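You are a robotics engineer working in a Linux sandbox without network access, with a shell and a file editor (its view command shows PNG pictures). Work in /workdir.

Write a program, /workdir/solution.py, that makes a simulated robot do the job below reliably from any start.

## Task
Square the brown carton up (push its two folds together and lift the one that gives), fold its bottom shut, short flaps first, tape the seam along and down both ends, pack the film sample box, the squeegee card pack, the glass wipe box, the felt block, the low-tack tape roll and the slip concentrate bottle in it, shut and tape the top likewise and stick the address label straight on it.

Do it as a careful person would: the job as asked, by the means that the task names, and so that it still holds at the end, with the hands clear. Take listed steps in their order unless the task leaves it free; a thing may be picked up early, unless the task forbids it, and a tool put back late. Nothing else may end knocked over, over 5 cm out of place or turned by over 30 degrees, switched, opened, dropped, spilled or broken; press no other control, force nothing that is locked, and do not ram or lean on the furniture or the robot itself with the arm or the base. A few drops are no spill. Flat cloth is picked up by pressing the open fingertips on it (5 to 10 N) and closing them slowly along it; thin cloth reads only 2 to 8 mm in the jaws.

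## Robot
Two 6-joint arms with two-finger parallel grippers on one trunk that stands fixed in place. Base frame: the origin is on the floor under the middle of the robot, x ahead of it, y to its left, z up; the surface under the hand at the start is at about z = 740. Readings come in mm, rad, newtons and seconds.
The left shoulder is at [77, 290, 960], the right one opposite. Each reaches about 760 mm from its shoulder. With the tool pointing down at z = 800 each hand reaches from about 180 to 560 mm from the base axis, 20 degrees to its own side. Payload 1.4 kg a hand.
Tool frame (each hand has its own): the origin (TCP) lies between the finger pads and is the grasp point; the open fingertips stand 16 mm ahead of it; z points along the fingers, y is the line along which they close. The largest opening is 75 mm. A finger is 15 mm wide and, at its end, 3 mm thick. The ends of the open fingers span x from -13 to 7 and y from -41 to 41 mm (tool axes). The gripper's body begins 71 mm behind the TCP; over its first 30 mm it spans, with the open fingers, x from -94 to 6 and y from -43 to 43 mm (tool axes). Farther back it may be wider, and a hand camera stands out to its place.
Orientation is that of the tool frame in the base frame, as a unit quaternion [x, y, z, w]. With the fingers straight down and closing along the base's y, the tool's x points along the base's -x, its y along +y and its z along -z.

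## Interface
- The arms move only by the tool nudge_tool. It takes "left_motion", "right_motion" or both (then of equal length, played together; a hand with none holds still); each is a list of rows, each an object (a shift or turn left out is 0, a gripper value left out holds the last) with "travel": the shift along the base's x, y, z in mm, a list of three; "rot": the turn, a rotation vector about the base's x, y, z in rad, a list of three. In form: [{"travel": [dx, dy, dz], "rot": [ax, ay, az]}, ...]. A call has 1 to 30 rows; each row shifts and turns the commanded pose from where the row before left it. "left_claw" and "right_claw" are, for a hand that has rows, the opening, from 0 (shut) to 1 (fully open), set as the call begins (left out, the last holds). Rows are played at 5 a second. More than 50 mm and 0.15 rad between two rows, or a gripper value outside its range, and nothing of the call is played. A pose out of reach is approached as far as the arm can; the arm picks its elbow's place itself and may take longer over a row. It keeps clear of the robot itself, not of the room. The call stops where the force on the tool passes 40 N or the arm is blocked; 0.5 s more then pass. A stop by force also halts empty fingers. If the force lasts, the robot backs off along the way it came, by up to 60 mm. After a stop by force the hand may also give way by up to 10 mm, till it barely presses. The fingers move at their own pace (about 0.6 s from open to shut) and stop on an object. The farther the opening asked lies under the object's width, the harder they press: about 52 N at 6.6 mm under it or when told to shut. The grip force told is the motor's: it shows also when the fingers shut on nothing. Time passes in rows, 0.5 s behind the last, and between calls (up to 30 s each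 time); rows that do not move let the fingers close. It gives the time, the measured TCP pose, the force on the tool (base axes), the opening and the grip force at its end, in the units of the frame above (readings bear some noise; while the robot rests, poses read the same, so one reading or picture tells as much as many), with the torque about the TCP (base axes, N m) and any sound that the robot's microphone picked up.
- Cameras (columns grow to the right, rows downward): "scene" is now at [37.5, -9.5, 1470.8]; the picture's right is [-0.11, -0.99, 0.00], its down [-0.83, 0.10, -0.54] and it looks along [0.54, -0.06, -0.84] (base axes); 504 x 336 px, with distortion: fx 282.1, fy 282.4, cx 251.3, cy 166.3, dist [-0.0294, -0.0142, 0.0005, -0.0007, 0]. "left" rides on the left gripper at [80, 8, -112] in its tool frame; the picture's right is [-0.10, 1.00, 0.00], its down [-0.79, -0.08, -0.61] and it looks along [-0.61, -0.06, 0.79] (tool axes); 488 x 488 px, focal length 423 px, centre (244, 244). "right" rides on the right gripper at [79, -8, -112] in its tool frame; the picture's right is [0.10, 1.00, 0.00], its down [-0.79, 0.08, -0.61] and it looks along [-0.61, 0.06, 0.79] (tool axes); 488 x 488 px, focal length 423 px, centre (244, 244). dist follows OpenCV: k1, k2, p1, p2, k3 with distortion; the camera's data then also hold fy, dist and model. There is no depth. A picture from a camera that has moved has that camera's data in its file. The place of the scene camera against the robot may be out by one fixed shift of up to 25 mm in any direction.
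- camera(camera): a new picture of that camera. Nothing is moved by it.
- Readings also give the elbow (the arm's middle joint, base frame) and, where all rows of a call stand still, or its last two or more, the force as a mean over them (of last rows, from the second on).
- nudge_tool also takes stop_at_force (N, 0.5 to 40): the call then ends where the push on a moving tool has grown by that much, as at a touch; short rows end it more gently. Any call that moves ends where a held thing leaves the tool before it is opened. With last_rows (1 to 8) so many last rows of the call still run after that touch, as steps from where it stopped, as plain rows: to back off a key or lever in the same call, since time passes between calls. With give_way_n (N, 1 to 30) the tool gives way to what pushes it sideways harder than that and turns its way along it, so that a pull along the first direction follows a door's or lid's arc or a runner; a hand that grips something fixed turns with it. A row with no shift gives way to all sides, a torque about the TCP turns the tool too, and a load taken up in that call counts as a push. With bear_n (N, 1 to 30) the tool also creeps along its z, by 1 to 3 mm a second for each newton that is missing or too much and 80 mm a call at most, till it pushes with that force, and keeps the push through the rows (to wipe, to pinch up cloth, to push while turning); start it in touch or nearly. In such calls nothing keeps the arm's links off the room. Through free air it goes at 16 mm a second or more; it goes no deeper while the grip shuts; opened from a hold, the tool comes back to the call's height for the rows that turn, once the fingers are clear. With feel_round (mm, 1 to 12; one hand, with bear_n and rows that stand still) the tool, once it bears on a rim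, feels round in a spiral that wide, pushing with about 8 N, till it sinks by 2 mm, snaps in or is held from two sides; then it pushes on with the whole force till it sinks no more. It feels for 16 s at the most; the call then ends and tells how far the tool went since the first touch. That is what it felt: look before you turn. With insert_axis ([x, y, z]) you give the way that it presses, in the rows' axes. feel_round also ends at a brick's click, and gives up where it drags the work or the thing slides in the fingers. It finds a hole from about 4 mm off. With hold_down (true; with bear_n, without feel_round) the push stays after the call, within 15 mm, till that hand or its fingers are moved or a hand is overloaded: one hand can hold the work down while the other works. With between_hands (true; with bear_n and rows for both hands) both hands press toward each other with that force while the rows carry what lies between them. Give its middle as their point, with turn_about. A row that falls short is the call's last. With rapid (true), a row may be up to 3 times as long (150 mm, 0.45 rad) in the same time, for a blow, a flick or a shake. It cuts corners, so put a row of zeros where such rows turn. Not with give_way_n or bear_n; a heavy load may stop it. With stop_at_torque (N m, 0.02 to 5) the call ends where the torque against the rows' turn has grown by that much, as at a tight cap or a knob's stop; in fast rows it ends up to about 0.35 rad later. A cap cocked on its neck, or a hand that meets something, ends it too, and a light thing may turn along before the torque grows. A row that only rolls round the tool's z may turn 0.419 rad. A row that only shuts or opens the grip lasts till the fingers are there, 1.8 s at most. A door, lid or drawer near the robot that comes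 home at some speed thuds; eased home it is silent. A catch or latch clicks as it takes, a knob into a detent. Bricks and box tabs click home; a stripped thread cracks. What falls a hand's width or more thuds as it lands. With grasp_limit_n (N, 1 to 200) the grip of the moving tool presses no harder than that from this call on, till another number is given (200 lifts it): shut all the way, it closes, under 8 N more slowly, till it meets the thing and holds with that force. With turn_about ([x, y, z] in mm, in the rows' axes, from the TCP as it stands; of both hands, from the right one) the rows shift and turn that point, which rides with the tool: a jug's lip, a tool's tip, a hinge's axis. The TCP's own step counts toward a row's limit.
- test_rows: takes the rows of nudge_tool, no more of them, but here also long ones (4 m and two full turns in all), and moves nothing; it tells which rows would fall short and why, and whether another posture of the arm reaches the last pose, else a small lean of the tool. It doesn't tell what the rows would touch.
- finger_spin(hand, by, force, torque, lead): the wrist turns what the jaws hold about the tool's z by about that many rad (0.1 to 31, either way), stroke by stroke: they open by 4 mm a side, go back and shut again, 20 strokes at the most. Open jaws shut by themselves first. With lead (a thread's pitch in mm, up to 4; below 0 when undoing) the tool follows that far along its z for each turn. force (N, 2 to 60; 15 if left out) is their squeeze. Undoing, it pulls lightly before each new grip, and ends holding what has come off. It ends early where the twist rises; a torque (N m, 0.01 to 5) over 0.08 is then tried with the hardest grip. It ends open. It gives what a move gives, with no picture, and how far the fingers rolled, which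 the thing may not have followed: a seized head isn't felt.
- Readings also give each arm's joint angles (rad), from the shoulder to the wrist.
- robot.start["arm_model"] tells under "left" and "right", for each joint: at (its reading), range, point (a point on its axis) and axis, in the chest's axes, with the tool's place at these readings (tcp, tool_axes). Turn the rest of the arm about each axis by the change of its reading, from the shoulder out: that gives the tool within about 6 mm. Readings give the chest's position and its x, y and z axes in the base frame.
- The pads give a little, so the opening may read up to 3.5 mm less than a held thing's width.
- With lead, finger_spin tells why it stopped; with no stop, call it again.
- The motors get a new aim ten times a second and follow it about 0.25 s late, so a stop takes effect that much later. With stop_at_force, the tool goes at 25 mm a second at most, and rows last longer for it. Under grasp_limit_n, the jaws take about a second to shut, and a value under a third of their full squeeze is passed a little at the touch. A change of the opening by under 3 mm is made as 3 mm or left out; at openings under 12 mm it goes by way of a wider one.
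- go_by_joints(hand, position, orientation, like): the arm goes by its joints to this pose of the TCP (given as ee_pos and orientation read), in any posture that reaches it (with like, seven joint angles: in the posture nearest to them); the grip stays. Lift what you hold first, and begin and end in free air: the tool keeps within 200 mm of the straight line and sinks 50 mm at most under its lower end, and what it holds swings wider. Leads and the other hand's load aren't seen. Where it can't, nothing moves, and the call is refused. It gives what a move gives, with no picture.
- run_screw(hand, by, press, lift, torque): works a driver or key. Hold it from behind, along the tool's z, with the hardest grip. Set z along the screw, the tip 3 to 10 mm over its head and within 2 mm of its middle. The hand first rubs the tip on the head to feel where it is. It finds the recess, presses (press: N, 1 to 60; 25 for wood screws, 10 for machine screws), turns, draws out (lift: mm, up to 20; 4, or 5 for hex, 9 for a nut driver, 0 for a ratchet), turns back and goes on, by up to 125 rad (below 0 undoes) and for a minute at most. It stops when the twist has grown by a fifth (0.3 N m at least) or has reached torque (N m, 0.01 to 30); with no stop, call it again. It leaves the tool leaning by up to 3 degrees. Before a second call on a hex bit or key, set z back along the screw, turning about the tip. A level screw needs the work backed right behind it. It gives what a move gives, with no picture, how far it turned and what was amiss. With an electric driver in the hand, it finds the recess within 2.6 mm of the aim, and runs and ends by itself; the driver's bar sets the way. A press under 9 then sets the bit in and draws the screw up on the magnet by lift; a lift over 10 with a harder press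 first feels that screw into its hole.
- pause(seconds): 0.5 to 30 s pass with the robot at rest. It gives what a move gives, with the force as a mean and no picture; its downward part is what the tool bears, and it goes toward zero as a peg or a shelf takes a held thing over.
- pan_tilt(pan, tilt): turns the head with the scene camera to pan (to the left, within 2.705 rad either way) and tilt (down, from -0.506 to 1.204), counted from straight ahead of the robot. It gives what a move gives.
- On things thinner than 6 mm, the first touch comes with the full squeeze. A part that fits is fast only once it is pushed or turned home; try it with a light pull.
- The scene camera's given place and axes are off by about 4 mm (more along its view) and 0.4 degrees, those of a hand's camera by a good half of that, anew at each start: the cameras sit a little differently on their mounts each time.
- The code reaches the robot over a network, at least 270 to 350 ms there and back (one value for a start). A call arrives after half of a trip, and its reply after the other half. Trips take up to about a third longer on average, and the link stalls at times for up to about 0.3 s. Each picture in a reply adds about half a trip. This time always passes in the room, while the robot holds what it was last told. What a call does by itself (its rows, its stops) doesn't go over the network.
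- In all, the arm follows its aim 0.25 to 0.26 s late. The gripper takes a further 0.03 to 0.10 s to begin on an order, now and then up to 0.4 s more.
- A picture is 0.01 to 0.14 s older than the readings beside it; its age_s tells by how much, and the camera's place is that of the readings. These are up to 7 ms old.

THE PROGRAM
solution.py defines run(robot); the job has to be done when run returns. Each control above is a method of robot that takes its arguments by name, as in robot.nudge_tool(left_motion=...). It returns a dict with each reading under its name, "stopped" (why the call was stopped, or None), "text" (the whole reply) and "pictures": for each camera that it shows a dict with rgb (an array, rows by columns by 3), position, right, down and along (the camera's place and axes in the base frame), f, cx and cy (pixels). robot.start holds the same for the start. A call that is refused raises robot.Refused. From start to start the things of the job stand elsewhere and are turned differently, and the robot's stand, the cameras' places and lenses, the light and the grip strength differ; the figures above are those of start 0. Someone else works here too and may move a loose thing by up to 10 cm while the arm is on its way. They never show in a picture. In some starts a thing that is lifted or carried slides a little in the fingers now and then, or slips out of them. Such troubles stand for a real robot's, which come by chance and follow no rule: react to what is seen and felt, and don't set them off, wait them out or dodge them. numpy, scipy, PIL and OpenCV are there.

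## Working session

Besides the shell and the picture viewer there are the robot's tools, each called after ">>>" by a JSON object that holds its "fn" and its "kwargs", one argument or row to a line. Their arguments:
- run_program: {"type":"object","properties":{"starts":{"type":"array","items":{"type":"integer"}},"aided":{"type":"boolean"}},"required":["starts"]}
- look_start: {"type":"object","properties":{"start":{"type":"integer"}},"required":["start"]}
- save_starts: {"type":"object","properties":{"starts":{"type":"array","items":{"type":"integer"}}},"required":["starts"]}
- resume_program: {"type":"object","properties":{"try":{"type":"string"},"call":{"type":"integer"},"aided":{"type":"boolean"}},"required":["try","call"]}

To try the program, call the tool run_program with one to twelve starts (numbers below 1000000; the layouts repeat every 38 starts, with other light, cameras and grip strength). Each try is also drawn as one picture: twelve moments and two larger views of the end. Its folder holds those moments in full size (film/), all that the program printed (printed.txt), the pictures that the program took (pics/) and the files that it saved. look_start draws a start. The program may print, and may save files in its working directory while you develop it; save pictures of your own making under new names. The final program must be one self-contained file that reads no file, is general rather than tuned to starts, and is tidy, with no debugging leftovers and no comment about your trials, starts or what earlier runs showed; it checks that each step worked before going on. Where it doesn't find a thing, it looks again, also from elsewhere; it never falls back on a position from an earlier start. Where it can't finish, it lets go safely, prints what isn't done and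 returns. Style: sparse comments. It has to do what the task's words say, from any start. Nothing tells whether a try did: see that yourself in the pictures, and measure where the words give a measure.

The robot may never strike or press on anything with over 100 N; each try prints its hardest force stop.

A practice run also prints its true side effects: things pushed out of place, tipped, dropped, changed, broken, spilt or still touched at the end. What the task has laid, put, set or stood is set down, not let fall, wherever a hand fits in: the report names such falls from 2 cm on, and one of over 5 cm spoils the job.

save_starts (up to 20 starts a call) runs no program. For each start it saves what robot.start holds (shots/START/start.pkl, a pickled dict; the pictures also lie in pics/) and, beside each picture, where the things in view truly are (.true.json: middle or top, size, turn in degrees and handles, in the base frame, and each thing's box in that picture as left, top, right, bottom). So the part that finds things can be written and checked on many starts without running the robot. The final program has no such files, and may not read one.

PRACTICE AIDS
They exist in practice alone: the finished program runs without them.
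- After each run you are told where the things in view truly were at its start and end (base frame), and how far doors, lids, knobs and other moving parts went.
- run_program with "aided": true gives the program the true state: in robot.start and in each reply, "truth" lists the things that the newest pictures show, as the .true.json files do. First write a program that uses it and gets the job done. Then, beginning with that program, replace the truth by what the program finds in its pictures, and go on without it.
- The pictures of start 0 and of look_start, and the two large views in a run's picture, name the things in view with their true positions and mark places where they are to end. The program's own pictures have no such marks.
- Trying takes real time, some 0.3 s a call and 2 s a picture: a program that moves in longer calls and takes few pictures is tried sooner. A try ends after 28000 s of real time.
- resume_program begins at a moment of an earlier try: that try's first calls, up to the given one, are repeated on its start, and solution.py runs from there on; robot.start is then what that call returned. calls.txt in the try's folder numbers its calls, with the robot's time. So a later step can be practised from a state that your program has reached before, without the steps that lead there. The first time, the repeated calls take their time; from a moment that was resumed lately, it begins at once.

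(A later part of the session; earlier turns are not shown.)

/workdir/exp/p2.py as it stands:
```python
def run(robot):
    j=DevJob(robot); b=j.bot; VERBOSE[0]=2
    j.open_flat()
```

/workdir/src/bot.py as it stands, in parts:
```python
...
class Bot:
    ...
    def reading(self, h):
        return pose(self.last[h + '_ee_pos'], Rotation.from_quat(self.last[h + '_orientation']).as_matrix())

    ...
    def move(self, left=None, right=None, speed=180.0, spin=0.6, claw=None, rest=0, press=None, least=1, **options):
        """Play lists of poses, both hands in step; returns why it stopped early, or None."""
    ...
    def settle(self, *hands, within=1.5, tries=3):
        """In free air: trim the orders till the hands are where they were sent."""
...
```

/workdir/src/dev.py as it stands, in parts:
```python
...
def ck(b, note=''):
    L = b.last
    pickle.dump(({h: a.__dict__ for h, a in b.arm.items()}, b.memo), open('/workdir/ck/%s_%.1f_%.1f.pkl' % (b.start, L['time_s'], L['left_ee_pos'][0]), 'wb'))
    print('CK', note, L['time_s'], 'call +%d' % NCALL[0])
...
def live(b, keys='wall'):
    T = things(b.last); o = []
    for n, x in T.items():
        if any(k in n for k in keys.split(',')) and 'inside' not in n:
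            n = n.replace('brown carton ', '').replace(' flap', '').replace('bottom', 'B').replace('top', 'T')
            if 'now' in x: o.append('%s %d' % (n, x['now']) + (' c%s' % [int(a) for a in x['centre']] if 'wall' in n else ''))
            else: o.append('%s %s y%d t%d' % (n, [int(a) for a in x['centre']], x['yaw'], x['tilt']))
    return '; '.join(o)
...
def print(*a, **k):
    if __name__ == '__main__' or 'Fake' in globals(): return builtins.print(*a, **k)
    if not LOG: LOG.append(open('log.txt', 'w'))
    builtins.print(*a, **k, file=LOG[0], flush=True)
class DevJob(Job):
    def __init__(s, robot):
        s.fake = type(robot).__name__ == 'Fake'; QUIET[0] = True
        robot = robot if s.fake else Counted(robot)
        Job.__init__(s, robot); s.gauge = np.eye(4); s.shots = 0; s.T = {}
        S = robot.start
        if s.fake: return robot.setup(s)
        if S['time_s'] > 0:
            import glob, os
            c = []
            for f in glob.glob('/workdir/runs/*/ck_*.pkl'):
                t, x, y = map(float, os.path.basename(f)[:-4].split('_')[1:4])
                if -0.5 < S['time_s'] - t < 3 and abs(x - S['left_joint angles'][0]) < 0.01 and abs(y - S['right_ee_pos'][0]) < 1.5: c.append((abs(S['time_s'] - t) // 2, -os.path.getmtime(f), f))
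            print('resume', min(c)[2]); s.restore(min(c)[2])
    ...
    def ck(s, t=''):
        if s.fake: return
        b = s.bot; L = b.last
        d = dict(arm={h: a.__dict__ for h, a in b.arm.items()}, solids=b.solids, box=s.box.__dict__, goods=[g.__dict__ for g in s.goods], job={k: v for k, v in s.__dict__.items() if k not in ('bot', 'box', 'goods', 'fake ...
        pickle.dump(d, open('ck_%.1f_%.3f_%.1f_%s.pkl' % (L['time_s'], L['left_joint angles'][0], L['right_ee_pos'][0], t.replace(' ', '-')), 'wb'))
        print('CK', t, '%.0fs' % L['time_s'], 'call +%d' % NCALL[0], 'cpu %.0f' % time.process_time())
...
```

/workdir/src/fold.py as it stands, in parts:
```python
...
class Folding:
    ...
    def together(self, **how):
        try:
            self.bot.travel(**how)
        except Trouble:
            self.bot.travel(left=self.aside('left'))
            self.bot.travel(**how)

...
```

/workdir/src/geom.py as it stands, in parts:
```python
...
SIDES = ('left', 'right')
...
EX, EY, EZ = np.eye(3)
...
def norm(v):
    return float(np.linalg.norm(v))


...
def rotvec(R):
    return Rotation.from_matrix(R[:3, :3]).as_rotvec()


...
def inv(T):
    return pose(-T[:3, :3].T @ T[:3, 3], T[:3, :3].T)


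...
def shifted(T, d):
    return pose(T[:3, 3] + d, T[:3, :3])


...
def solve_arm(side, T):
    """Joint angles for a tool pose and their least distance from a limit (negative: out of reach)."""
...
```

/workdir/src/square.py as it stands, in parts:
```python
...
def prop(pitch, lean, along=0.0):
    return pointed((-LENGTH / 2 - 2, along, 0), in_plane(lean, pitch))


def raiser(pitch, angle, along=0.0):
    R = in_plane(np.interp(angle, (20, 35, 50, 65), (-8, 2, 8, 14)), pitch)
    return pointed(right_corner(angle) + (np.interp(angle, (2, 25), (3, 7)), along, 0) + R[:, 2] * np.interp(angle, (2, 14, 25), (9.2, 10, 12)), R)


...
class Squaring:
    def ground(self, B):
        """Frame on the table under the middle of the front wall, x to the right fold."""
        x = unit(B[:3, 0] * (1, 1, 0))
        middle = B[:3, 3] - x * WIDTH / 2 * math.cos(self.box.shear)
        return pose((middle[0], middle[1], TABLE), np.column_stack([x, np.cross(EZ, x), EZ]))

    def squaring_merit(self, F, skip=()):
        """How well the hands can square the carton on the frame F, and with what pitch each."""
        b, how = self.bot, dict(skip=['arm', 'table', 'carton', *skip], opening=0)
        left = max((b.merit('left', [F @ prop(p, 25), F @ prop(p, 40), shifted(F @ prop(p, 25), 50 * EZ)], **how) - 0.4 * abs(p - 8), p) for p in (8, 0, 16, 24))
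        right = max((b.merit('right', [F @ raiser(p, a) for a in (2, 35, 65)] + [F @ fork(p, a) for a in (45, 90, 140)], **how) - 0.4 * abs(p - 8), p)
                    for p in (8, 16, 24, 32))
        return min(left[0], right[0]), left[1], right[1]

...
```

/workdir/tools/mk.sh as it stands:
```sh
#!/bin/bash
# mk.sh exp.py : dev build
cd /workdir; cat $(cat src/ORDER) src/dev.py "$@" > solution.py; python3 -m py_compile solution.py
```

```bash
cd /workdir && ls runs/056_start15 | head -50; ls runs/057_start15; sed -n 48,58p runs/056_start15/calls.txt | cut -c1-250; cat runs/056_start15/printed.txt | cut -c1-200 | head -60
```

```text
calls.txt
ck_92.9_-0.810_211.0_begun.pkl
film
film.png
pics
printed.txt
solution.py
v001.pkl
v002.pkl
v003.pkl
v004.pkl
v005.pkl
v006.pkl
v007.pkl
v008.pkl
v009.pkl
v010.pkl
v011.pkl
v012.pkl
v013.pkl
v014.pkl
v015.pkl
v016.pkl
v017.pkl
v018.pkl
v019.pkl
v020.pkl
v021.pkl
v022.pkl
v023.pkl
v024.pkl
v025.pkl
v026.pkl
v027.pkl
v028.pkl
v029.pkl
v030.pkl
v031.pkl
v032.pkl
v033.pkl
v034.pkl
v035.pkl
v036.pkl
v037.pkl
v038.pkl
v039.pkl
v040.pkl
v041.pkl
v042.pkl
v043.pkl
calls.txt
film
film.png
pics
printed.txt
solution.py
48 88.2 s camera
49 92.9 s nudge_tool
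50 93.2 s camera
51 93.8 s camera
52 96.4 s camera
53 96.9 s camera
54 103.1 s nudge_tool
55 103.4 s camera
56 105.2 s nudge_tool
57 106.1 s nudge_tool
58 107.1 s nudge_tool
   poster [717.14, 26.44, -0.01, 0.51, 422.85, 305.01]
cal [1, 3, 1, 3, 4, 3, 2, 1, 2, 2, 3, 1, 2, 1, 2, 2, 1, 1, 2, 2, 4] [10.7  3.5 -1.2] 1
gauge [-7.5  0. ] 0.16319895059859993
   poster [726.91, 30.45, -0.0, 0.51, 422.27, 304.74]
   stock v29 glass 1.68 [622 126] err [ 0. -1.] 1
   stock v29 low-t 1.64 [306 398] err [-1. -0.] 0
   stock v29 squee 1.63 [472 329] err [-1.  2.] 1
   stock v29 film  1.81 [591 401] err [-1.  0.] -0
   stock v29 felt  1.60 [358 253] err [1. 1.] -1
   stock v29 slip  1.54 [696 283] err [7. 4.] 0
CK begun 93s call +53 cpu 16
[ 262. -700.  978.  604.]
   flat spot 25.0 [437.3 -40.1  -1.6] [437.3 -40.1  -1.6]
survey v30 103s 0.93 1.00 at 438,-40,745 y-89 sh1 | err [ 1  0 -2] r[0 0 0] sh-1
   pressed 114s box 447,-38,746 yaw-90 z1.00,0.00,-0.00 sh2  | l e2,3,-2 F0,25,-2 r e2,-2,0 F1,-27,-1 
   lift 116s box 445,-39,747 yaw-90 z1.00,-0.01,-0.00 sh2  | l e2,11,-2 F0,27,-2 r e-2,-12,-1 F0,-29,0 
   lift 117s box 445,-39,749 yaw-90 z1.00,-0.00,-0.00 sh2  | l e2,11,-2 F0,27,-2 r e-2,-12,-2 F0,-29,0 
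   lift 118s box 445,-39,751 yaw-90 z1.00,-0.00,0.00 sh2  | l e2,11,-2 F0,27,-2 r e-1,-12,-1 F0,-29,0 
   lift 120s box 445,-39,754 yaw-90 z1.00,-0.01,-0.00 sh2  | l e2,11,-2 F0,27,-2 r e-2,-12,0 F0,-29,0 
   lift 121s box 444,-39,756 yaw-91 z1.00,-0.01,-0.00 sh2  | l e2,11,-2 F0,27,-2 r e-4,-13,-3 F0,-29,-1 
   lift 123s box 444,-38,760 yaw-90 z1.00,-0.01,-0.00 sh2  | l e2,11,-2 F0,27,-2 r e-3,-13,-2 F0,-29,-1 
   arc 125s box 445,-39,746 yaw-90 z1.00,-0.01,-0.00 sh2  | l e5,12,-3 F-1,13,0 r e13,-64,-25 F4,-26,-4 
   arc 126s box 445,-39,746 yaw-90 z1.00,-0.01,-0.00 sh2  | l e6,11,-3 F-2,10,1 r e17,-84,-32 F7,-28,-5 
   arc 128s box 445,-39,746 yaw-90 z1.00,-0.01,-0.00 sh2  | l e6,11,-3 F-2,7,1 r e16,-94,-44 F9,-29,-7 
   arc 130s box 445,-39,746 yaw-90 z1.00,-0.01,-0.00 sh2  | l e6,11,-3 F-2,7,2 r e16,-93,-48 F9,-28,-6 
survey v31 134s 0.94 0.99 at 437,-39,746 y-90 sh1 | err [ 0  1 -1] r[0 0 0] sh-0
   flat spot 25.0 [437.4 -39.5  -1.6] [437.4 -39.5  -1.6]
survey v32 138s 0.94 0.99 at 437,-39,745 y-90 sh1 | err [ 0  0 -1] r[0 0 0] sh-0
   pressed 150s box 445,-39,746 yaw-90 z1.00,-0.01,-0.00 sh2  | l e-5,6,39 F0,46,22 r e-24,17,34 F1,-38,25 
   lift 151s box 445,-39,746 yaw-90 z1.00,-0.01,-0.00 sh2  | l e-5,6,39 F0,46,22 r e-21,18,41 F1,-38,28 
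   lift 152s box 445,-39,746 yaw-90 z1.00,-0.01,-0.00 sh2  | l e-5,6,39 F0,46,22 r e-22,18,40 F1,-38,27 
   lift 153s box 445,-39,746 yaw-90 z1.00,-0.01,-0.00 sh2  | l e-6,6,39 F0,46,23 r e-19,19,41 F1,-38,28 
   lift 155s box 445,-39,746 yaw-90 z1.00,-0.01,-0.00 sh2  | l e-6,6,39 F0,46,23 r e-19,19,41 F0,-38,27 
   lift 156s box 445,-39,746 yaw-90 z1.00,-0.01,-0.00 sh2  | l e-6,6,39 F0,46,22 r e-16,20,39 F0,-38,26 
   lift 158s box 445,-39,746 yaw-90 z1.00,-0.01,-0.00 sh2  | l e-6,6,39 F0,46,22 r e-13,20,39 F0,-37,26 
   arc 160s box 445,-39,746 yaw-90 z1.00,-0.01,-0.00 sh2  | l e12,45,9 F2,34,13 r e23,-45,4 F4,-27,19 
   arc 161s box 445,-40,747 yaw-90 z1.00,-0.01,-0.01 sh2  | l e16,58,2 F3,32,10 r e47,-82,-3 F9,-27,15 
   arc 163s box 445,-40,747 yaw-90 z1.00,-0.01,-0.01 sh2  | l e17,58,2 F3,30,10 r e56,-101,-11 F13,-27,13 
   arc 165s box 445,-40,747 yaw-90 z1.00,-0.01,-0.01 sh2  | l e17,58,2 F3,30,10 r e59,-104,-14 F14,-27,12 
survey v33 169s 0.94 0.99 at 437,-39,746 y-90 sh2 | err [ 0  0 -1] r[0 0 0] sh0
   flat spot 25.0 [437.4 -39.6  -1.6] [437.4 -39.6  -1.6]
survey v34 173s 0.94 0.99 at 437,-39,746 y-90 sh1 | err [ 0  0 -1] r[0 0 0] sh-0
   pressed 184s box 445,-39,746 yaw-90 z1.00,-0.01,-0.00 sh2  | l e-21,10,34 F1,47,25 r e-10,18,57 F0,-37,22 
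   lift 185s box 445,-39,746 yaw-90 z1.00,-0.01,-0.00 sh2  | l e-21,10,34 F1,47,25 r e-10,19,62 F-1,-38,25 
   lift 187s box 445,-39,746 yaw-90 z1.00,-0.01,-0.00 sh2  | l e-21,10,34 F1,47,25 r e-8,20,61 F-1,-37,25 
   lift 188s box 445,-39,746 yaw-90 z1.00,-0.01,-0.00 sh2  | l e-21,10,34 F1,47,25 r e-7,20,60 F-1,-37,25 
   lift 189s box 445,-39,746 yaw-90 z1.00,-0.01,-0.00 sh2  | l e-21,10,35 F1,47,25 r e-7,20,57 F-1,-37,25 
   lift 191s box 445,-39,746 yaw-90 z1.00,-0.01,-0.00 sh2  | l e-21,10,35 F1,47,25 r e-5,21,56 F-1,-37,25 
   lift 193s box 445,-39,746 yaw-90 z1.00,-0.01,-0.00 sh2  | l e-21,10,35 F1,47,25 r e-4,20,53 F-1,-37,24 
   arc 194s box 445,-39,746 yaw-90 z1.00,-0.01,-0.00 sh2  | l e-3,49,5 F2,35,15 r e30,-45,16 F3,-27,19 
   arc 196s box 444,-40,747 yaw-91 z1.00,-0.01,-0.00 sh2  | l e-1,56,1 F3,32,14 r e53,-82,7 F8,-27,14 
   arc 198s box 444,-40,747 yaw-91 z1.00,-0.01,-0.00 sh2  | l e-1,55,1 F2,30,14 r e59,-100,-4 F12,-27,12 
   arc 200s box 445,-39,746 yaw-90 z1.00,-0.01,-0.00 sh2  | l e0,55,1 F2,30,14 r e61,-103,-10 F14,-27,12 
survey v35 203s 0.94 0.99 at 437,-39,746 y-90 sh2 | err [ 0  0 -1] r[0 0 0] sh0
   flat spot 25.0 [437.5 -39.6  -1.6] [437.5 -39.6  -1.6]
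survey v36 207s 0.94 0.99 at 437,-39,745 y-90 sh1 | err [ 0  0 -1] r[0 0 0] sh-0
   pressed 219s box 445,-39,746 yaw-90 z1.00,-0.01,-0.00 sh2  | l e-18,10,32 F1,47,25 r e-9,20,57 F0,-37,23 
   lift 220s box 445,-39,746 yaw-90 z1.00,-0.01,-0.00 sh2  | l e-18,10,32 F1,47,25 r e-10,21,63 F-1,-38,26 
   lift 221s box 445,-39,746 yaw-90 z1.00,-0.01,-0.00 sh2  | l e-18,10,32 F1,47,25 r e-9,21,61 F-1,-38,26 
   lift 222s box 445,-39,746 yaw-90 z1.00,-0.01,-0.00 sh2  | l e-19,10,32 F1,47,25 r e-8,22,60 F-1,-38,26 
```

```bash
cd /workdir && sed -i "s/if -0.5 < S\['time_s'\] - t < 3 and/if -0.5 < S['time_s'] - t < 15 and/" src/dev.py && sed -i "s/    if VERBOSE\[0\] > 1: print('RAW'.*/    if VERBOSE[0] > 1: print('RAW', ' '.join('%s lead %s F%s' % (h[0], (self.arm[h].sent[:3, 3] - self.reading(h)[:3, 3]).round(), L[h + '_contact_force']) for h in SIDES))/" src/dev.py && tools/mk.sh exp/p2.py && cat exp/e3.py | head -60
```

```text
def run(robot):
    b=devbot(robot,15)
    def lean(a): return facing([0.15,math.sin(rad(a)),-math.cos(rad(a))],-EX)
    QUIET[0]=True
    X,Y=445,35
    b.swing(left=tip((X,Y+125,830),lean(0)),right=tip((X,Y-275,830),lean(0)),claw={'left':0,'right':0})
    for aL,aR,f in ((-25,8,26),(-12,0,26),(-35,15,26),(0,15,26)):
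        r=snap(b,show='xx'); i=true_carton(r); yaw=rad(i['yaw']+90); F=pose(vec(*i['top'][:2],0),rot(EZ,yaw))@pose((45,0,0))
        print('TRY',aL,aR,f,i)
        RL=lean(aL); RR=lean(aR); u=F[:3,1]
        b.move(left=F@tip((0,125,790),RL),right=F@tip((0,-275,790),RR))
        b.move(left=F@tip((0,125,760),RL),right=F@tip((0,-275,760),RR)); b.settle(*SIDES)
        b.move(left=F@tip((0,125,740),RL),right=F@tip((0,-275,740),RR),speed=40)
        b.move(left=F@tip((0,112,740),RL),right=F@tip((0,-263,740),RR),speed=40)
        b.move(press={'left':-f*u-2*EZ,'right':f*u+0.5*EZ},least=12)
        snap(b,show='wall')
        for z in (2,4,6,9,12,16,22,30):
            s=b.move(right=F@tip((0,-263+z*z/300,740+z),RR),speed=10)
            print(z,b.error('right'),b.push('right'),b.error('left'),live(b))
            if s or b.error('right')[1]>15: break
        if things(b.last).get('brown carton left wall',{}).get('now',0)>8: ck(b); return
        b.move(press={'left':(0,0,0),'right':(0,0,0)},least=5)
        b.move(left=F@tip((0,135,790),RL),right=F@tip((0,-285,790),RR)); b.settle(*SIDES)
```

>>> {"fn": "resume_program", "kwargs": {
  "try": "056_start15",
  "call": 53,
  "aided": true
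}}

```text
start 15: the program ran to its end; ended at 132 s after 22 calls; force stops 0; side effects: none; picture: runs/058_start15/film.png
truly, at the start (base frame, mm): brown carton middle [445.0, 35.0, 742.0], turned -90.0 degrees; film sample box middle [599.0, 401.0, 758.0], turned -113.0 degrees; brown carton inside top [400.0, 35.0, 818.0], turned -90.0 degrees; squeegee card pack middle [481.0, 327.0, 749.0], turned 11.0 degrees; glass wipe box middle [629.0, 127.0, 754.0], turned 49.0 degrees; felt block middle [365.0, 252.0, 752.0], turned 155.0 degrees; low-tack tape roll middle [314.0, 398.0, 749.0], turned 112.0 degrees; slip concentrate bottle middle [697.0, 279.0, 775.0], turned -142.0 degrees; brown carton left bottom flap middle [360.0, 70.0, 748.0], turned to 0.0 degrees (shut 90.0, open 0.0); brown carton back bottom flap middle [356.0, -115.0, 751.0], turned to 0.0 degrees (shut 90.0, open 0.0); brown carton front bottom flap middle [356.0, 35.0, 742.0], turned to 0.0 degrees (shut 90.0, open 0.0); brown carton left wall middle [445.0, 70.0, 748.0], turned to 2.0 degrees (shut 90.0, open 0.0); brown carton back wall middle [445.0, -115.0, 751.0], turned to 178.0 degrees (shut 90.0, open 0.0); brown carton left top flap middle [530.0, 70.0, 748.0], turned to 0.0 degrees (shut 90.0, open 0.0); brown carton front top flap middle [534.0, 35.0, 742.0], turned to 0.0 degrees (shut 90.0, open 0.0); brown carton back top flap middle [534.0, -115.0, 751.0], turned to 0.0 degrees (shut 90.0, open 0.0)
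truly, at the end (base frame, mm): film sample box middle [599.0, 401.0, 758.0], turned -113.0 degrees; brown carton inside top [402.0, 35.0, 818.0], turned -90.0 degrees; squeegee card pack middle [481.0, 327.0, 749.0], turned 11.0 degrees; glass wipe box middle [629.0, 127.0, 754.0], turned 49.0 degrees; felt block middle [365.0, 252.0, 752.0], turned 155.0 degrees; low-tack tape roll middle [314.0, 398.0, 749.0], turned 112.0 degrees; slip concentrate bottle middle [697.0, 279.0, 775.0], turned -142.0 degrees; address label middle [630.0, -285.0, 815.0], turned -90.0 degrees; red tape gun middle [469.0, -396.0, 769.0], turned 2.0 degrees; brown carton left wall middle [446.0, 70.0, 748.0], turned to 2.0 degrees (shut 90.0, open 0.0); brown carton left top flap middle [531.0, 70.0, 748.0], turned to 0.0 degrees (shut 90.0, open 0.0); brown carton left bottom flap middle [362.0, 70.0, 748.0], turned to 0.0 degrees (shut 90.0, open 0.0); label feeder middle [656.0, -285.0, 777.0], turned -90.0 degrees; brown carton front top flap middle [535.0, 35.0, 742.0], turned to 0.0 degrees (shut 90.0, open 0.0); brown carton front bottom flap middle [357.0, 35.0, 742.0], turned to 0.0 degrees (shut 90.0, open 0.0); brown carton back wall middle [446.0, -115.0, 751.0], turned to 178.0 degrees (shut 90.0, open 0.0)
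truly, parts that move: brown carton left bottom flap turns from 90 (shut) to 0 (open) degrees: 0 at the start, 0 to 0 on the way, 0 at the end; brown carton back bottom flap turns from 90 (shut) to 0 (open) degrees: 0 at the start, 0 to 0 on the way, 0 at the end; brown carton front bottom flap turns from 90 (shut) to 0 (open) degrees: 0 at the start, 0 to 0 on the way, 0 at the end; brown carton left wall turns from 90 (shut) to 0 (open) degrees: 2 at the start, 2 to 2.1 on the way, 2 at the end; brown carton back wall turns from 90 (shut) to 0 (open) degrees: 178 at the start, 177.9 to 178 on the way, 178 at the end; brown carton left top flap turns from 90 (shut) to 0 (open) degrees: 0 at the start, 0 to 0 on the way, 0 at the end; brown carton front top flap turns from 90 (shut) to 0 (open) degrees: 0 at the start, 0 to 0 on the way, 0 at the end; brown carton back top flap turns from 90 (shut) to 0 (open) degrees: 0 at the start, 0 to 0 on the way, 0 at the end
```

```bash
cd /workdir && cat runs/058_start15/log.txt | cut -c1-220
```

```text
resume /workdir/runs/056_start15/ck_92.9_-0.810_211.0_begun.pkl
RAW l lead [ 1. -2. -1.] F[-2.2, 1.3, 2.1] r lead [-4.  4. -6.] F[-0.7, -1.8, 2.1]
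survey v1 101s 0.92 1.00 at 438,-40,744 y-89 sh1 | err [ 1  0 -1] r[-1  0  0] sh-1
RAW l lead [-6.  0. -6.] F[1.0, 0.6, 3.0] r lead [-4.  2. -5.] F[-0.1, -0.3, 2.2]
RAW l lead [-4.  1. -5.] F[0.6, -0.5, 0.9] r lead [-4.  2. -5.] F[0.8, 0.1, 0.4]
RAW l lead [-2.  1. -4.] F[-4.9, -0.2, 2.6] r lead [-4.  2. -5.] F[0.2, -1.3, 1.8]
RAW l lead [-3.  2. -3.] F[0.0, -0.4, 0.1] r lead [-4.  2. -5.] F[0.2, -0.7, 1.4]
RAW l lead [-4.  2. -6.] F[0.0, -0.5, 2.9] r lead [-4.  2. -6.] F[0.5, -1.3, 2.1]
RAW l lead [ 1. -2. -4.] F[1.3, 0.2, 0.2] r lead [ 4.  6. -3.] F[-2.6, -1.4, 1.0]
RAW l lead [ -20. -101.   50.] F[-3.2, 23.6, 2.9] r lead [-13. 127.  42.] F[-2.5, -24.1, 1.4]
   pressed l[-3 24  3] r[ -2 -24   1] l[-3 24  3] r[ -2 -24   1] 112s box 446,-38,746 yaw-90 z1.00,0.00,-0.01 sh2  | l e3,3,-2 F0,25,-2 r e2,-3,0 F1,-27,-1 
RAW l lead [ -20. -109.   50.] F[0.0, 1.8, 0.9] r lead [ -9. 137.  51.] F[4.8, -0.6, -4.5]
   lift l[0 2 1] r[ 5 -1 -4] l[0 2 1] r[ 5 -1 -4] 114s box 445,-39,746 yaw-90 z1.00,-0.01,-0.00 sh2  | l e4,11,-1 F0,27,-2 r e-2,-13,-1 F0,-29,0 
RAW l lead [ -20. -109.   50.] F[-0.4, 1.3, 0.9] r lead [ -9. 137.  53.] F[0.8, -0.9, -2.8]
   lift l[0 1 1] r[ 1 -1 -3] l[0 1 1] r[ 1 -1 -3] 115s box 445,-39,748 yaw-90 z1.00,-0.01,-0.00 sh2  | l e4,11,-1 F0,27,-2 r e-2,-13,-2 F0,-29,0 
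RAW l lead [ -20. -109.   50.] F[-0.6, 1.0, 0.2] r lead [ -9. 137.  53.] F[3.4, -0.4, -3.7]
   lift l[-1  1  0] r[ 3  0 -4] l[-1  1  0] r[ 3  0 -4] 116s box 444,-39,750 yaw-90 z1.00,-0.01,-0.00 sh2  | l e4,11,-1 F0,27,-2 r e-2,-13,-2 F0,-29,0 
RAW l lead [ -20. -109.   50.] F[0.0, 0.3, 1.5] r lead [ -9. 137.  51.] F[0.1, -1.4, -2.8]
   lift l[0 0 2] r[ 0 -1 -3] l[0 0 2] r[ 0 -1 -3] 118s box 444,-39,753 yaw-90 z1.00,-0.01,-0.00 sh2  | l e4,11,-1 F0,27,-2 r e-2,-13,-1 F0,-29,0 
RAW l lead [ -20. -109.   50.] F[0.0, 1.3, 0.9] r lead [ -8. 137.  53.] F[-0.1, -1.7, -3.4]
   lift l[0 1 1] r[ 0 -2 -3] l[0 1 1] r[ 0 -2 -3] 119s box 444,-39,756 yaw-91 z1.00,-0.01,-0.00 sh2  | l e4,11,-1 F0,27,-2 r e-3,-13,-3 F0,-29,-1 
RAW l lead [ -20. -109.   50.] F[-0.9, 1.2, 1.5] r lead [-10. 138.  51.] F[2.5, -2.1, -3.0]
   lift l[-1  1  2] r[ 2 -2 -3] l[-1  1  2] r[ 2 -2 -3] 121s box 445,-38,761 yaw-90 z1.00,-0.00,-0.00 sh2  | l e4,11,-1 F0,27,-2 r e-1,-14,-1 F0,-29,0 
RAW l lead [-10. -58.  17.] F[-5.4, -5.4, 11.7] r lead [-14. 126.  38.] F[0.4, 0.6, 0.0]
   arc l[-5 -5 12] r[0 1 0] l[-5 -5 12] r[0 1 0] 122s box 446,-40,745 yaw-90 z1.00,-0.00,-0.00 sh2  | l e8,12,-3 F-1,14,1 r e14,-65,-24 F4,-26,-4 
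RAW l lead [ -9. -40.   9.] F[-10.7, -6.7, 14.0] r lead [-13. 128.  38.] F[-3.3, -1.5, 1.4]
   arc l[-11  -7  14] r[-3 -2  1] l[-11  -7  14] r[-3 -2  1] 124s box 446,-40,745 yaw-90 z1.00,-0.00,-0.00 sh2  | l e8,11,-3 F-2,10,2 r e17,-84,-32 F7,-28,-5 
RAW l lead [ -9. -31.   5.] F[-4.0, -8.3, 16.4] r lead [-13. 128.  39.] F[-6.7, -3.2, 1.6]
   arc l[-4 -8 16] r[-7 -3  2] l[-4 -8 16] r[-7 -3  2] 126s box 446,-40,745 yaw-90 z1.00,-0.00,-0.00 sh2  | l e9,10,-3 F-2,8,2 r e16,-94,-45 F9,-29,-7 
RAW l lead [ -8. -30.   4.] F[-6.4, -9.1, 16.7] r lead [-14. 128.  40.] F[-7.8, -4.8, 1.3]
   arc l[-6 -9 17] r[-8 -5  1] l[-6 -9 17] r[-8 -5  1] 128s box 446,-40,746 yaw-90 z1.00,-0.00,-0.00 sh2  | l e8,10,-2 F-2,7,2 r e17,-93,-48 F9,-28,-7 
RAW l lead [-5. -8.  1.] F[-9.6, -11.3, 18.5] r lead [-12. 127.  45.] F[6.2, 2.6, -2.3]
RAW l lead [-22. -91.  54.] F[5.7, -1.0, 0.5] r lead [-11. 127.  50.] F[-1.2, 0.6, -3.7]
survey v2 132s 0.95 0.99 at 437,-39,746 y-89 sh1 | err [-1  0  0] r[-1  0  0] sh-0
```

View /workdir/runs/058_start15/film.png

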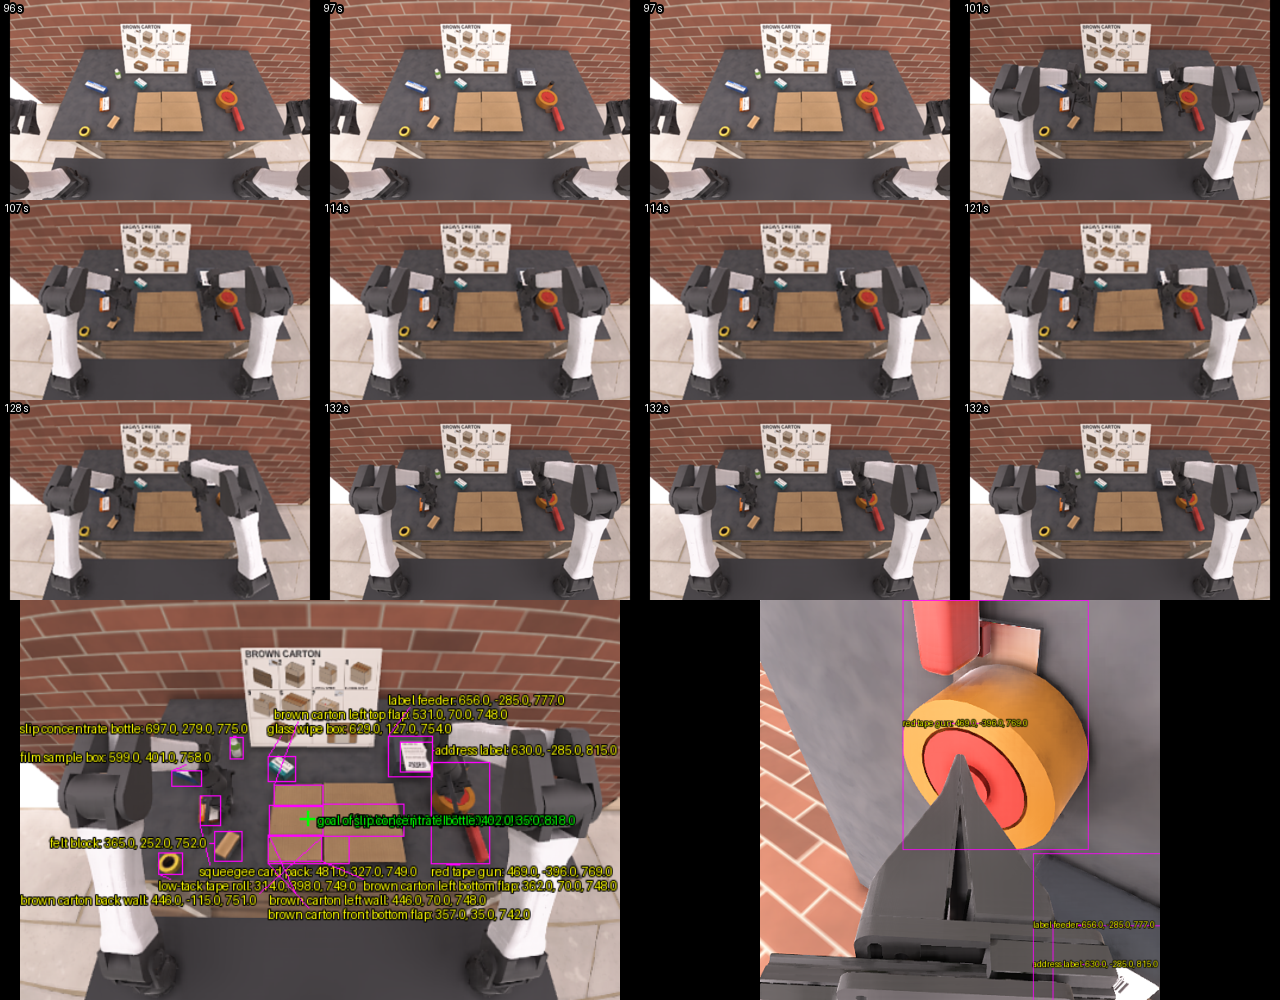

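```bash
cd /workdir && ls runs | head -20; for r in 008 009 010 011; do echo == $r; head -30 runs/${r}_start15/printed.txt | cut -c1-170; done
```

```text
003_start4
004_start5
005_start0
006_start15
006_start2
006_start20
007_start15
008_start15
009_start15
010_start15
011_start15
012_start15
013_start15
014_start15
015_start15
016_start15
017_start15
018_start15
019_start15
020_start15
== 008
  [6.5] l p[442 154 756] e[-0.3 -0.1  1.6] r[0 0 0] F[-0.2  0.2  0.2] w0.0
  [6.5] r p[ 441 -231  757] e[-1.3 -2.   0.2] r[-1  0  0] F[-0.1 -0.4  0.2] w0.0
CK touch 6.5
  [8.1] l p[443 152 755] e[ 0.3 -1.5  0.3] r[0 0 0] F[-0.1  4.5  1. ] w0.0
  [8.1] r p[ 442 -228  757] e[-0.8  0.7  0.5] r[0 0 0] F[-0.3 -5.   0.1] w0.0
[-5.5, 5.6, 4.7] [-3.6, -6.4, -0.7]
SNAP scene  wall 3 left wall 2 c[445, 71, 748]; back wall 178 c[446, -114, 751]
  [10.2] l p[442 152 754] e[-0.4 -1.5 -0.2] r[1 0 0] F[-0.1  9.4  0.4] w0.0
  [10.2] r p[ 442 -228  757] e[-0.9  0.6  0.5] r[-1  0  0] F[ -0.2 -10.2   0.2] w0.0
[-2.0, 9.7, 2.0] [-3.5, -10.7, 0.1]
SNAP scene  wall 5 left wall 2 c[446, 71, 748]; back wall 178 c[446, -114, 751]
  [12.5] l p[442 153 753] e[-1.  -1.2 -1. ] r[1 0 0] F[-0.  14.3 -0.4] w0.0
  [12.5] r p[ 442 -229  758] e[-0.2  0.1  0.8] r[-1  0  0] F[ -0.2 -15.4   0.5] w0.0
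[-6.1, 13.6, 2.9] [-3.9, -15.7, 1.2]
SNAP scene  wall 6 left wall 2 c[446, 71, 749]; back wall 178 c[447, -114, 752]
  [14.7] l p[441 153 753] e[-1.4 -1.2 -1.5] r[1 0 0] F[ 0.2 19.  -1.3] w0.0
  [14.7] r p[ 443 -229  758] e[ 0.6 -0.1  1.2] r[-1  0  0] F[ -0.  -20.5   0.6] w0.0
[-2.9, 18.8, 2.8] [-3.1, -20.6, 1.7]
SNAP scene  wall 7 left wall 2 c[446, 71, 749]; back wall 177 c[449, -114, 753]
  [16.8] l p[441 153 752] e[-1.5 -0.9 -2. ] r[2 0 0] F[ 0.3 23.9 -1.7] w0.0
  [16.8] r p[ 443 -229  758] e[ 0.7 -0.3  1.4] r[-2  0  0] F[  0.1 -25.6   0.9] w0.0
[-2.9, 23.8, 2.7] [0.8, -23.8, 1.0]
SNAP scene  wall 9 left wall 2 c[446, 72, 749]; back wall 177 c[449, -113, 753]
SNAP right  wall 9 
  [19.4] r p[ 448 -240  776] e[  5.  -11.3   6.2] r[-5 -1  1] F[  0.4 -27.7   4. ] w0.0
   >> [19.4] stops so far: 1 / stopped in row 2 (right hand): the arm was blocked; the commanded pose is now the measured one
SNAP scene  wall 11 right wall 2 c[455, -152, 744]; left wall 2 c[448, 68, 748]; back wall 178 c[454, -117, 751]
  [20.9] r p[ 443 -215  780] e[ 0.8 12.2 -2.7] r[ 4  0 -1] F[ 0.2  3.  -1.5] w0.0
   >> [20.9] stops so far: 1
SNAP scene  wall 12 right wall 2 c[455, -153, 744]; left wall 2 c[448, 68, 748]; back wall 178 c[454, -117, 751]
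== 009
SNAP scene  wall 1 
TRY -25 8 26 {'name': 'brown carton inside', 'top': [400.0, 35.0, 818.0], 'size': [208.0, 138.0], 'yaw': -90.0}
SNAP scene  wall 7 left wall 2 c[446, 71, 749]; back wall 177 c[449, -114, 753]
2 [9.7 0.7 2.5] [  0.9 -26.3  -1.8] [ 1.8 -1.2 -1.8] left wall 3 c[446, 71, 750]; back wall 176 c[450, -114, 755]
4 [10.3  1.1  2.3] [  1.  -26.2  -2. ] [ 1.8 -1.2 -1.8] left wall 4 c[447, 71, 751]; back wall 175 c[450, -113, 757]
6 [11.   1.2  3.3] [  1.1 -26.2  -1.7] [ 1.9 -1.2 -1.8] left wall 5 c[447, 72, 753]; back wall 174 c[451, -113, 760]
9 [11.5  1.2  3.5] [  1.2 -26.1  -1.8] [ 1.9 -1.2 -1.8] left wall 6 c[447, 72, 754]; back wall 173 c[451, -113, 763]
12 [13.   1.7  5.5] [  1.1 -26.1  -0.9] [ 1.9 -1.2 -1.8] left wall 8 c[447, 72, 757]; back wall 171 c[452, -112, 768]
16 [14.8  2.2  7.8] [  0.9 -26.1   0.2] [ 1.9 -1.3 -1.8] left wall 11 c[448, 73, 760]; back wall 168 c[454, -111, 775]
22 [15.8  3.2 10. ] [  1.  -25.9   0.8] [ 1.9 -1.4 -1.8] left wall 14 c[448, 74, 764]; back wall 165 c[455, -109, 783]
30 [18.1  6.2 17.4] [  0.4 -25.7   3.8] [ 1.8 -1.4 -1.8] left wall 21 c[448, 77, 772]; back wall 159 c[456, -104, 799]
CK  26.2
== 010
Traceback (most recent call last):
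  File "solution.py", line 442, in run
    b=devbot(robot,15); QUIET[0]=True
  File "solution.py", line 414, in devbot
    b.arm, b.memo = pickle.load(open('/workdir/' + key, 'rb'))
                                ~~~~^^^^^^^^^^^^^^^^^^^^^^^^^
FileNotFoundError: [Errno 2] No such file or directory: '/workdir/ck/15_26.2_444.5.pkl'
== 011
SNAP scene  wall 1 left wall 21 c[448, 77, 772]; right wall 21 c[458, -145, 769]; back wall 158 c[456, -104, 800]
25 [17.4  4.3  8.2] [  1.4 -11.2   2.6] [ 3.  -1.6 -0.5] [ 0.  11.1 -0.6] left wall 26 c[448, 79, 779]; right wall 26 c[458, -142, 775]; back wall 153 c[456, -98, 813]
35 [13.3  3.1  6.6] [ 1.  -7.6  2.3] [ 3.6 -1.7  0.1] [-0.1  7.2  0.2] left wall 35 c[447, 85, 789]; right wall 35 c[454, -137, 786]; back wall 144 c[452, -87, 833]
50 [10.6  4.5  8.7] [ 0.6 -5.4  3.7] [ 3.6 -1.8  0.6] [-0.1  5.2  0.3] left wall 51 c[446, 99, 804]; right wall 51 c[452, -124, 801]; back wall 128 c[450, -59, 863]
65 [ 9.2 10.  11. ] [ 0.5 -4.   4.7] [ 3.7 -1.8  0.6] [-0.1  5.   0.6] left wall 69 c[446, 119, 816]; right wall 69 c[451, -105, 813]; back wall 110 c[449, -20, 886]
80 [ 7.7 19.7 10.2] [ 0.9 -1.9  5. ] [ 3.7 -1.8  0.7] [-0.1  4.7  0.5] left wall 88 c[445, 142, 821]; right wall 88 c[451, -81, 819]; back wall 91 c[448, 28, 897]
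  !! margin right 0.0 [0.64, 1.02, 0.66, 1.53, 1.99, 0.63]
90 [7.2 3.6 7.2] [ 1.2 -4.5  3.9] [ 3.8 -1.9  0.7] [-0.2  4.6  0.9] left wall 92 c[445, 145, 821]; right wall 92 c[451, -78, 819]; back wall 87 c[448, 36, 897]
  !! margin right -0.27 [0.69, 1.25, 0.23, 1.77, 2.01, 0.69]
100 [ 42.4  21.9 -11.7] [ 3.7 -4.7  0.9] [9.3 1.3 1.1] [0.3 5.3 3.8] left wall 135 c[455, 135, 831]; right wall 135 c[474, -85, 804]; back wall 45 c[460, 70, 879]
SNAP right  wall 8 left wall 135 c[454, 136, 831]; right wall 135 c[470, -85, 805]; back wall 45 c[458, 71, 879]
SNAP scene  wall 9 brown carton [466, -20, 756] y-86 t7; left wall 135 c[454, 136, 831]; right wall 135 c[470, -85, 805]; back wall 45 c[458, 71, 879]; left B 0; right T 
CK over 39.5
  !! margin right -0.27 [0.69, 1.25, 0.23, 1.77, 2.01, 0.69]
left wall 133 c[454, 135, 831]; right wall 133 c[471, -85, 805]; back wall 47 c[459, 68, 881]
  !! margin right -0.28 [0.67, 1.23, 0.23, 1.79, 2.02, 0.66]
[56.  39.7  5.3] [ 0.6 -0.   2.8] left wall 113 c[454, 127, 812]; back wall 66 c[461, 45, 883]; right wall 113 c[472, -95, 813]
  !! margin right -0.28 [0.66, 1.23, 0.23, 1.79, 2.02, 0.66]
[33.  23.6 -1.4] [1.1 0.4 1.1] left wall 103 c[453, 110, 816]; back wall 76 c[453, 16, 891]; right wall 103 c[454, -114, 817]
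  !! margin right -0.12 [0.64, 1.07, 0.52, 1.65, 2.02, 0.64]
[16.9 11.6 -4.9] [ 0.8 -0.2 -0.5] back wall 92 c[448, -28, 895]; left wall 87 c[452, 87, 819]; right wall 87 c[445, -136, 819]
  !! margin right -0.06 [0.61, 0.98, 0.65, 1.6, 2.03, 0.61]
[ 7.3  5.7 -2.6] [ 0.4 -0.2 -0.6] back wall 96 c[448, -37, 895]; left wall 84 c[452, 83, 818]; right wall 84 c[445, -141, 818]
back wall 96 c[448, -37, 895]; left wall 84 c[452, 83, 818]; right wall 84 c[445, -141, 818]
back wall 96 c[448, -37, 895]; left wall 84 c[452, 83, 818]; right wall 84 c[445, -141, 818]
back wall 96 c[448, -37, 895]; left wall 84 c[452, 83, 818]; right wall 84 c[445, -141, 818]
SNAP scene  wall 16 brown carton [449, -21, 742] y-92 t0; back wall 96 c[448, -37, 895]; left wall 84 c[452, 83, 818]; right wall 84 c[445, -141, 818]; back T -1; back B 
CK free 59.1
```

```bash
cd /workdir && cat > exp/p3.py <<'EOF'
def run(robot):
    j=DevJob(robot); b=j.bot; box=j.box
    F = j.ground(box.pose)
    _, low, high = j.squaring_merit(F); print(low, high)
    x = F[:3, 0]
    left, right = F @ prop(low, 25), F @ raiser(high, 2.2)
    j.together(left=shifted(left, 45 * EZ - 13 * x), right=shifted(right, 45 * EZ + 12 * x), claw={'left': 0, 'right': 0})
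    b.move(left=shifted(left, 18 * EZ - 13 * x), right=shifted(right, 18 * EZ + 12 * x), speed=80)
    b.settle(*SIDES)
    b.move(left=shifted(left, -13 * x), right=shifted(right, 12 * x), speed=40)
    b.move(left=left, right=right, speed=40)
    j.ck('touch')
    def rep(t):
        print(t, ' '.join('%s lead %.0f rot %.2f dq %s F%s' % (h[0], norm(b.arm[h].sent[:3, 3] - b.reading(h)[:3, 3]), norm(rotvec(b.arm[h].sent @ inv(b.reading(h)))), (100*(solve_arm(h, b.arm[h].sent)[0] - solve_arm(h, b.reading(h))[0])).round(), b.last[h + '_contact_force']) for h in SIDES), live(b))
    for f in (14, 17, 20, 22, 24, 26, 28):
        b.move(press={'left': f * x - 2 * EZ, 'right': -f * x + 0.5 * EZ}, least=8 if f == 14 else 2); rep('p%d' % f)
        b.move(right=F @ raiser(high, 4), speed=10); rep(' up')
        if abs(b.last['left_contact_force'][1]) < 8: break
        b.move(right=F @ raiser(high, 2.2), speed=10); rep(' dn')
        if abs(b.last['left_contact_force'][1]) < 8: break
    print(b.last['text'])
EOF
tools/mk.sh exp/p3.py && python3 tools/dry.py runs/056_start15/ck_92.9_-0.810_211.0_begun.pkl 2>&1 | tail -5 | cut -c1-200; cat tools/dry.py
```

```text
8 8
p14 l lead 61 rot 0.22 dq [  7.   1.  -2.  -7. -19.   6.] F[0.0, 0.2, 1.0] r lead 73 rot 0.27 dq [  7.   0.  -2.  -5. -24.   7.] F[0.2, 0.1, -0.3] 
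 up l lead 61 rot 0.22 dq [  7.   1.  -2.  -7. -19.   6.] F[0.0, 0.2, 1.0] r lead 76 rot 0.27 dq [  7.  -2.  -2.  -4. -24.   7.] F[0.2, 0.1, -0.3] 

dry: 7 calls, 12 s sim, 0.3 s cpu
"""dry.py LAYOUT|CKFILE : run solution.py against a kinematic fake with perfect sight"""
import sys,glob,os
exec(open('/workdir/solution.py').read())
def layout(s):
    T={}
    for c in ('left','right','scene'): T.update({x['name']:x for x in json.load(open('/workdir/shots/%d/pics/000_%s.true.json'%(s,c)))['things']})
    if 'brown carton' not in T:
        i=T.get('brown carton inside')
        if i: a=rad(i['yaw']); c=vec(*i['top'][:2])+45*vec(-math.sin(a),math.cos(a))
        else:
            i=T['brown carton back wall']; a=heading_of(i['axis'])+math.pi/2; c=vec(*i['centre'][:2])-150*vec(math.cos(a),math.sin(a))
        T['brown carton']=dict(centre=[*c,742],yaw=deg(wrap(a)))
    c=T['brown carton']['centre']
    T.setdefault('red tape gun',dict(centre=[c[0]+24,c[1]-431,769],yaw=0)); T.setdefault('address label',dict(centre=[c[0]+185,c[1]-320,815],yaw=-90))
    for g in all_goods(): T.setdefault(g.name,dict(centre=[c[0]+60,520,750],yaw=0))
    return T
class Fake:
    fake=True; Refused=RuntimeError
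    def __init__(s,arg): s.start=pickle.load(open('/workdir/shots/15/start.pkl','rb')); s.t=0; s.n=0; s.arg=arg; s.claw={}; s.w=0; s.firm=False
    def setup(s,j):
        s.b=b=j.bot
        def survey(*a,**k): j.box.__dict__.update(j.box.settled().__dict__); b.solids['carton']=j.box.solids(); return True
        def confirm(h,shape,colours,x,spread): return np.array(x,float)
        j.survey=survey; j.confirm=confirm; j.take_stock=j.retire; j.find_flat=survey; j.begin=j.retire
        if not s.arg.isdigit(): j.restore(s.arg); b.last=s.reply(0); return
        T=layout(int(s.arg)); W=pickle.load(open('/workdir/v/fixed.pkl','rb'))[int(s.arg)]
        c=T['brown carton']; j.box=lying(*place_of(level(*c['centre'][:2],rad(c['yaw']))@pose((75,0,0)))); survey()
        px=(W['poster'][0][0]@pose(-W['poster'][0][1]*(1,0,1)))[0,3] if W['poster'] else 690; py=c['centre'][1]+20
        j.bounds=np.array([(max(185,px-462),-700),(px+270,py+590)]); b.solids['poster']=[block(level(px,py,0)@pose(R=rot(EY,0.52)),(0,-217,0),(124,217,334))]
        c=T['red tape gun']; j.gun_lies(level(*c['centre'][:2],rad(c['yaw']),GUN_LEVEL))
        c=T['address label']; j.label_lies(level(*c['centre'][:2],rad(c['yaw']+90),LABEL_LEVEL))
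        for g in j.goods: c=T[g.name]; j.place_good(g,level(*c['centre'][:2],rad(c['yaw'])))
    def reply(s,dt):
        s.t+=dt; s.n+=1; r={**s.start,'time_s':s.t,'stopped':None,'text':''}
        for h,a in s.b.arm.items():
            T=arm_points(h,a.joints(a.aim)[0])[4]; r[h+'_ee_pos']=T[:3,3]; r[h+'_orientation']=Rotation.from_matrix(T[:3,:3]).as_quat(); r[h+'_width']=max(s.claw.get(h,a.opening),s.w if s.firm else 0)
        return r
    def nudge_tool(s,**k):
        s.claw.update({h:75*k[h+'_claw'] for h in SIDES if h+'_claw' in k}); s.firm=k.get('grasp_limit_n',25 if s.firm else 200)<200
        return s.reply(0.9+0.2*len(k.get('left_motion') or k['right_motion']))
    def pause(s,seconds): return s.reply(seconds)
    def pan_tilt(s,**k): return s.reply(1)
if __name__=='__main__':
  for a in sys.argv[1:]:
    F=Fake(a); t=time.time(); print('==',a)
    try: run(F)
    except Trouble as e: print('TROUBLE',e)
    print('dry: %d calls, %.0f s sim, %.1f s cpu'%(F.n,F.t,time.time()-t))
```

>>> {"fn": "resume_program", "kwargs": {
  "try": "056_start15",
  "call": 53,
  "aided": true
}}

```text
start 15: the program ran to its end; ended at 135 s after 25 calls; force stops 0; side effects: kit carton is still touched; kit carton right is still touched; picture: runs/059_start15/film.png
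truly, at the start (base frame, mm): brown carton middle [445.0, 35.0, 742.0], turned -90.0 degrees; film sample box middle [599.0, 401.0, 758.0], turned -113.0 degrees; brown carton inside top [400.0, 35.0, 818.0], turned -90.0 degrees; squeegee card pack middle [481.0, 327.0, 749.0], turned 11.0 degrees; glass wipe box middle [629.0, 127.0, 754.0], turned 49.0 degrees; felt block middle [365.0, 252.0, 752.0], turned 155.0 degrees; low-tack tape roll middle [314.0, 398.0, 749.0], turned 112.0 degrees; slip concentrate bottle middle [697.0, 279.0, 775.0], turned -142.0 degrees; brown carton left bottom flap middle [360.0, 70.0, 748.0], turned to 0.0 degrees (shut 90.0, open 0.0); brown carton back bottom flap middle [356.0, -115.0, 751.0], turned to 0.0 degrees (shut 90.0, open 0.0); brown carton front bottom flap middle [356.0, 35.0, 742.0], turned to 0.0 degrees (shut 90.0, open 0.0); brown carton left wall middle [445.0, 70.0, 748.0], turned to 2.0 degrees (shut 90.0, open 0.0); brown carton back wall middle [445.0, -115.0, 751.0], turned to 178.0 degrees (shut 90.0, open 0.0); brown carton left top flap middle [530.0, 70.0, 748.0], turned to 0.0 degrees (shut 90.0, open 0.0); brown carton front top flap middle [534.0, 35.0, 742.0], turned to 0.0 degrees (shut 90.0, open 0.0); brown carton back top flap middle [534.0, -115.0, 751.0], turned to 0.0 degrees (shut 90.0, open 0.0)
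truly, at the end (base frame, mm): film sample box middle [599.0, 401.0, 758.0], turned -113.0 degrees; brown carton inside top [402.0, 37.0, 818.0], turned -91.0 degrees; squeegee card pack middle [481.0, 327.0, 749.0], turned 11.0 degrees; glass wipe box middle [629.0, 127.0, 754.0], turned 49.0 degrees; felt block middle [365.0, 252.0, 752.0], turned 155.0 degrees; low-tack tape roll middle [314.0, 398.0, 749.0], turned 112.0 degrees; slip concentrate bottle middle [697.0, 279.0, 775.0], turned -142.0 degrees; address label middle [630.0, -285.0, 815.0], turned -90.0 degrees; brown carton right wall middle [445.0, -148.0, 744.0], turned to 2.0 degrees (shut 90.0, open 0.0); brown carton left wall middle [447.0, 72.0, 748.0], turned to 2.0 degrees (shut 90.0, open 0.0); brown carton back wall middle [445.0, -113.0, 751.0], turned to 178.0 degrees (shut 90.0, open 0.0); brown carton right bottom flap middle [360.0, -147.0, 744.0], turned to 0.0 degrees (shut 90.0, open 0.0); brown carton left bottom flap middle [363.0, 73.0, 748.0], turned to 0.0 degrees (shut 90.0, open 0.0); brown carton left top flap middle [532.0, 71.0, 748.0], turned to 0.0 degrees (shut 90.0, open 0.0); brown carton back bottom flap middle [357.0, -112.0, 751.0], turned to 0.0 degrees (shut 90.0, open 0.0); brown carton front bottom flap middle [358.0, 38.0, 742.0], turned to 0.1 degrees (shut 90.0, open 0.0)
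truly, parts that move: brown carton left bottom flap turns from 90 (shut) to 0 (open) degrees: 0 at the start, 0 to 0 on the way, 0 at the end; brown carton back bottom flap turns from 90 (shut) to 0 (open) degrees: 0 at the start, 0 to 0 on the way, 0 at the end; brown carton front bottom flap turns from 90 (shut) to 0 (open) degrees: 0 at the start, 0 to 0.1 on the way, 0.1 at the end; brown carton left wall turns from 90 (shut) to 0 (open) degrees: 2 at the start, 2 to 2.9 on the way, 2 at the end; brown carton back wall turns from 90 (shut) to 0 (open) degrees: 178 at the start, 177.1 to 178 on the way, 178 at the end; brown carton left top flap turns from 90 (shut) to 0 (open) degrees: 0 at the start, 0 to 0 on the way, 0 at the end; brown carton front top flap turns from 90 (shut) to 0 (open) degrees: 0 at the start, 0 to 0 on the way, 0 at the end; brown carton back top flap turns from 90 (shut) to 0 (open) degrees: 0 at the start, 0 to 0 on the way, 0 at the end
```

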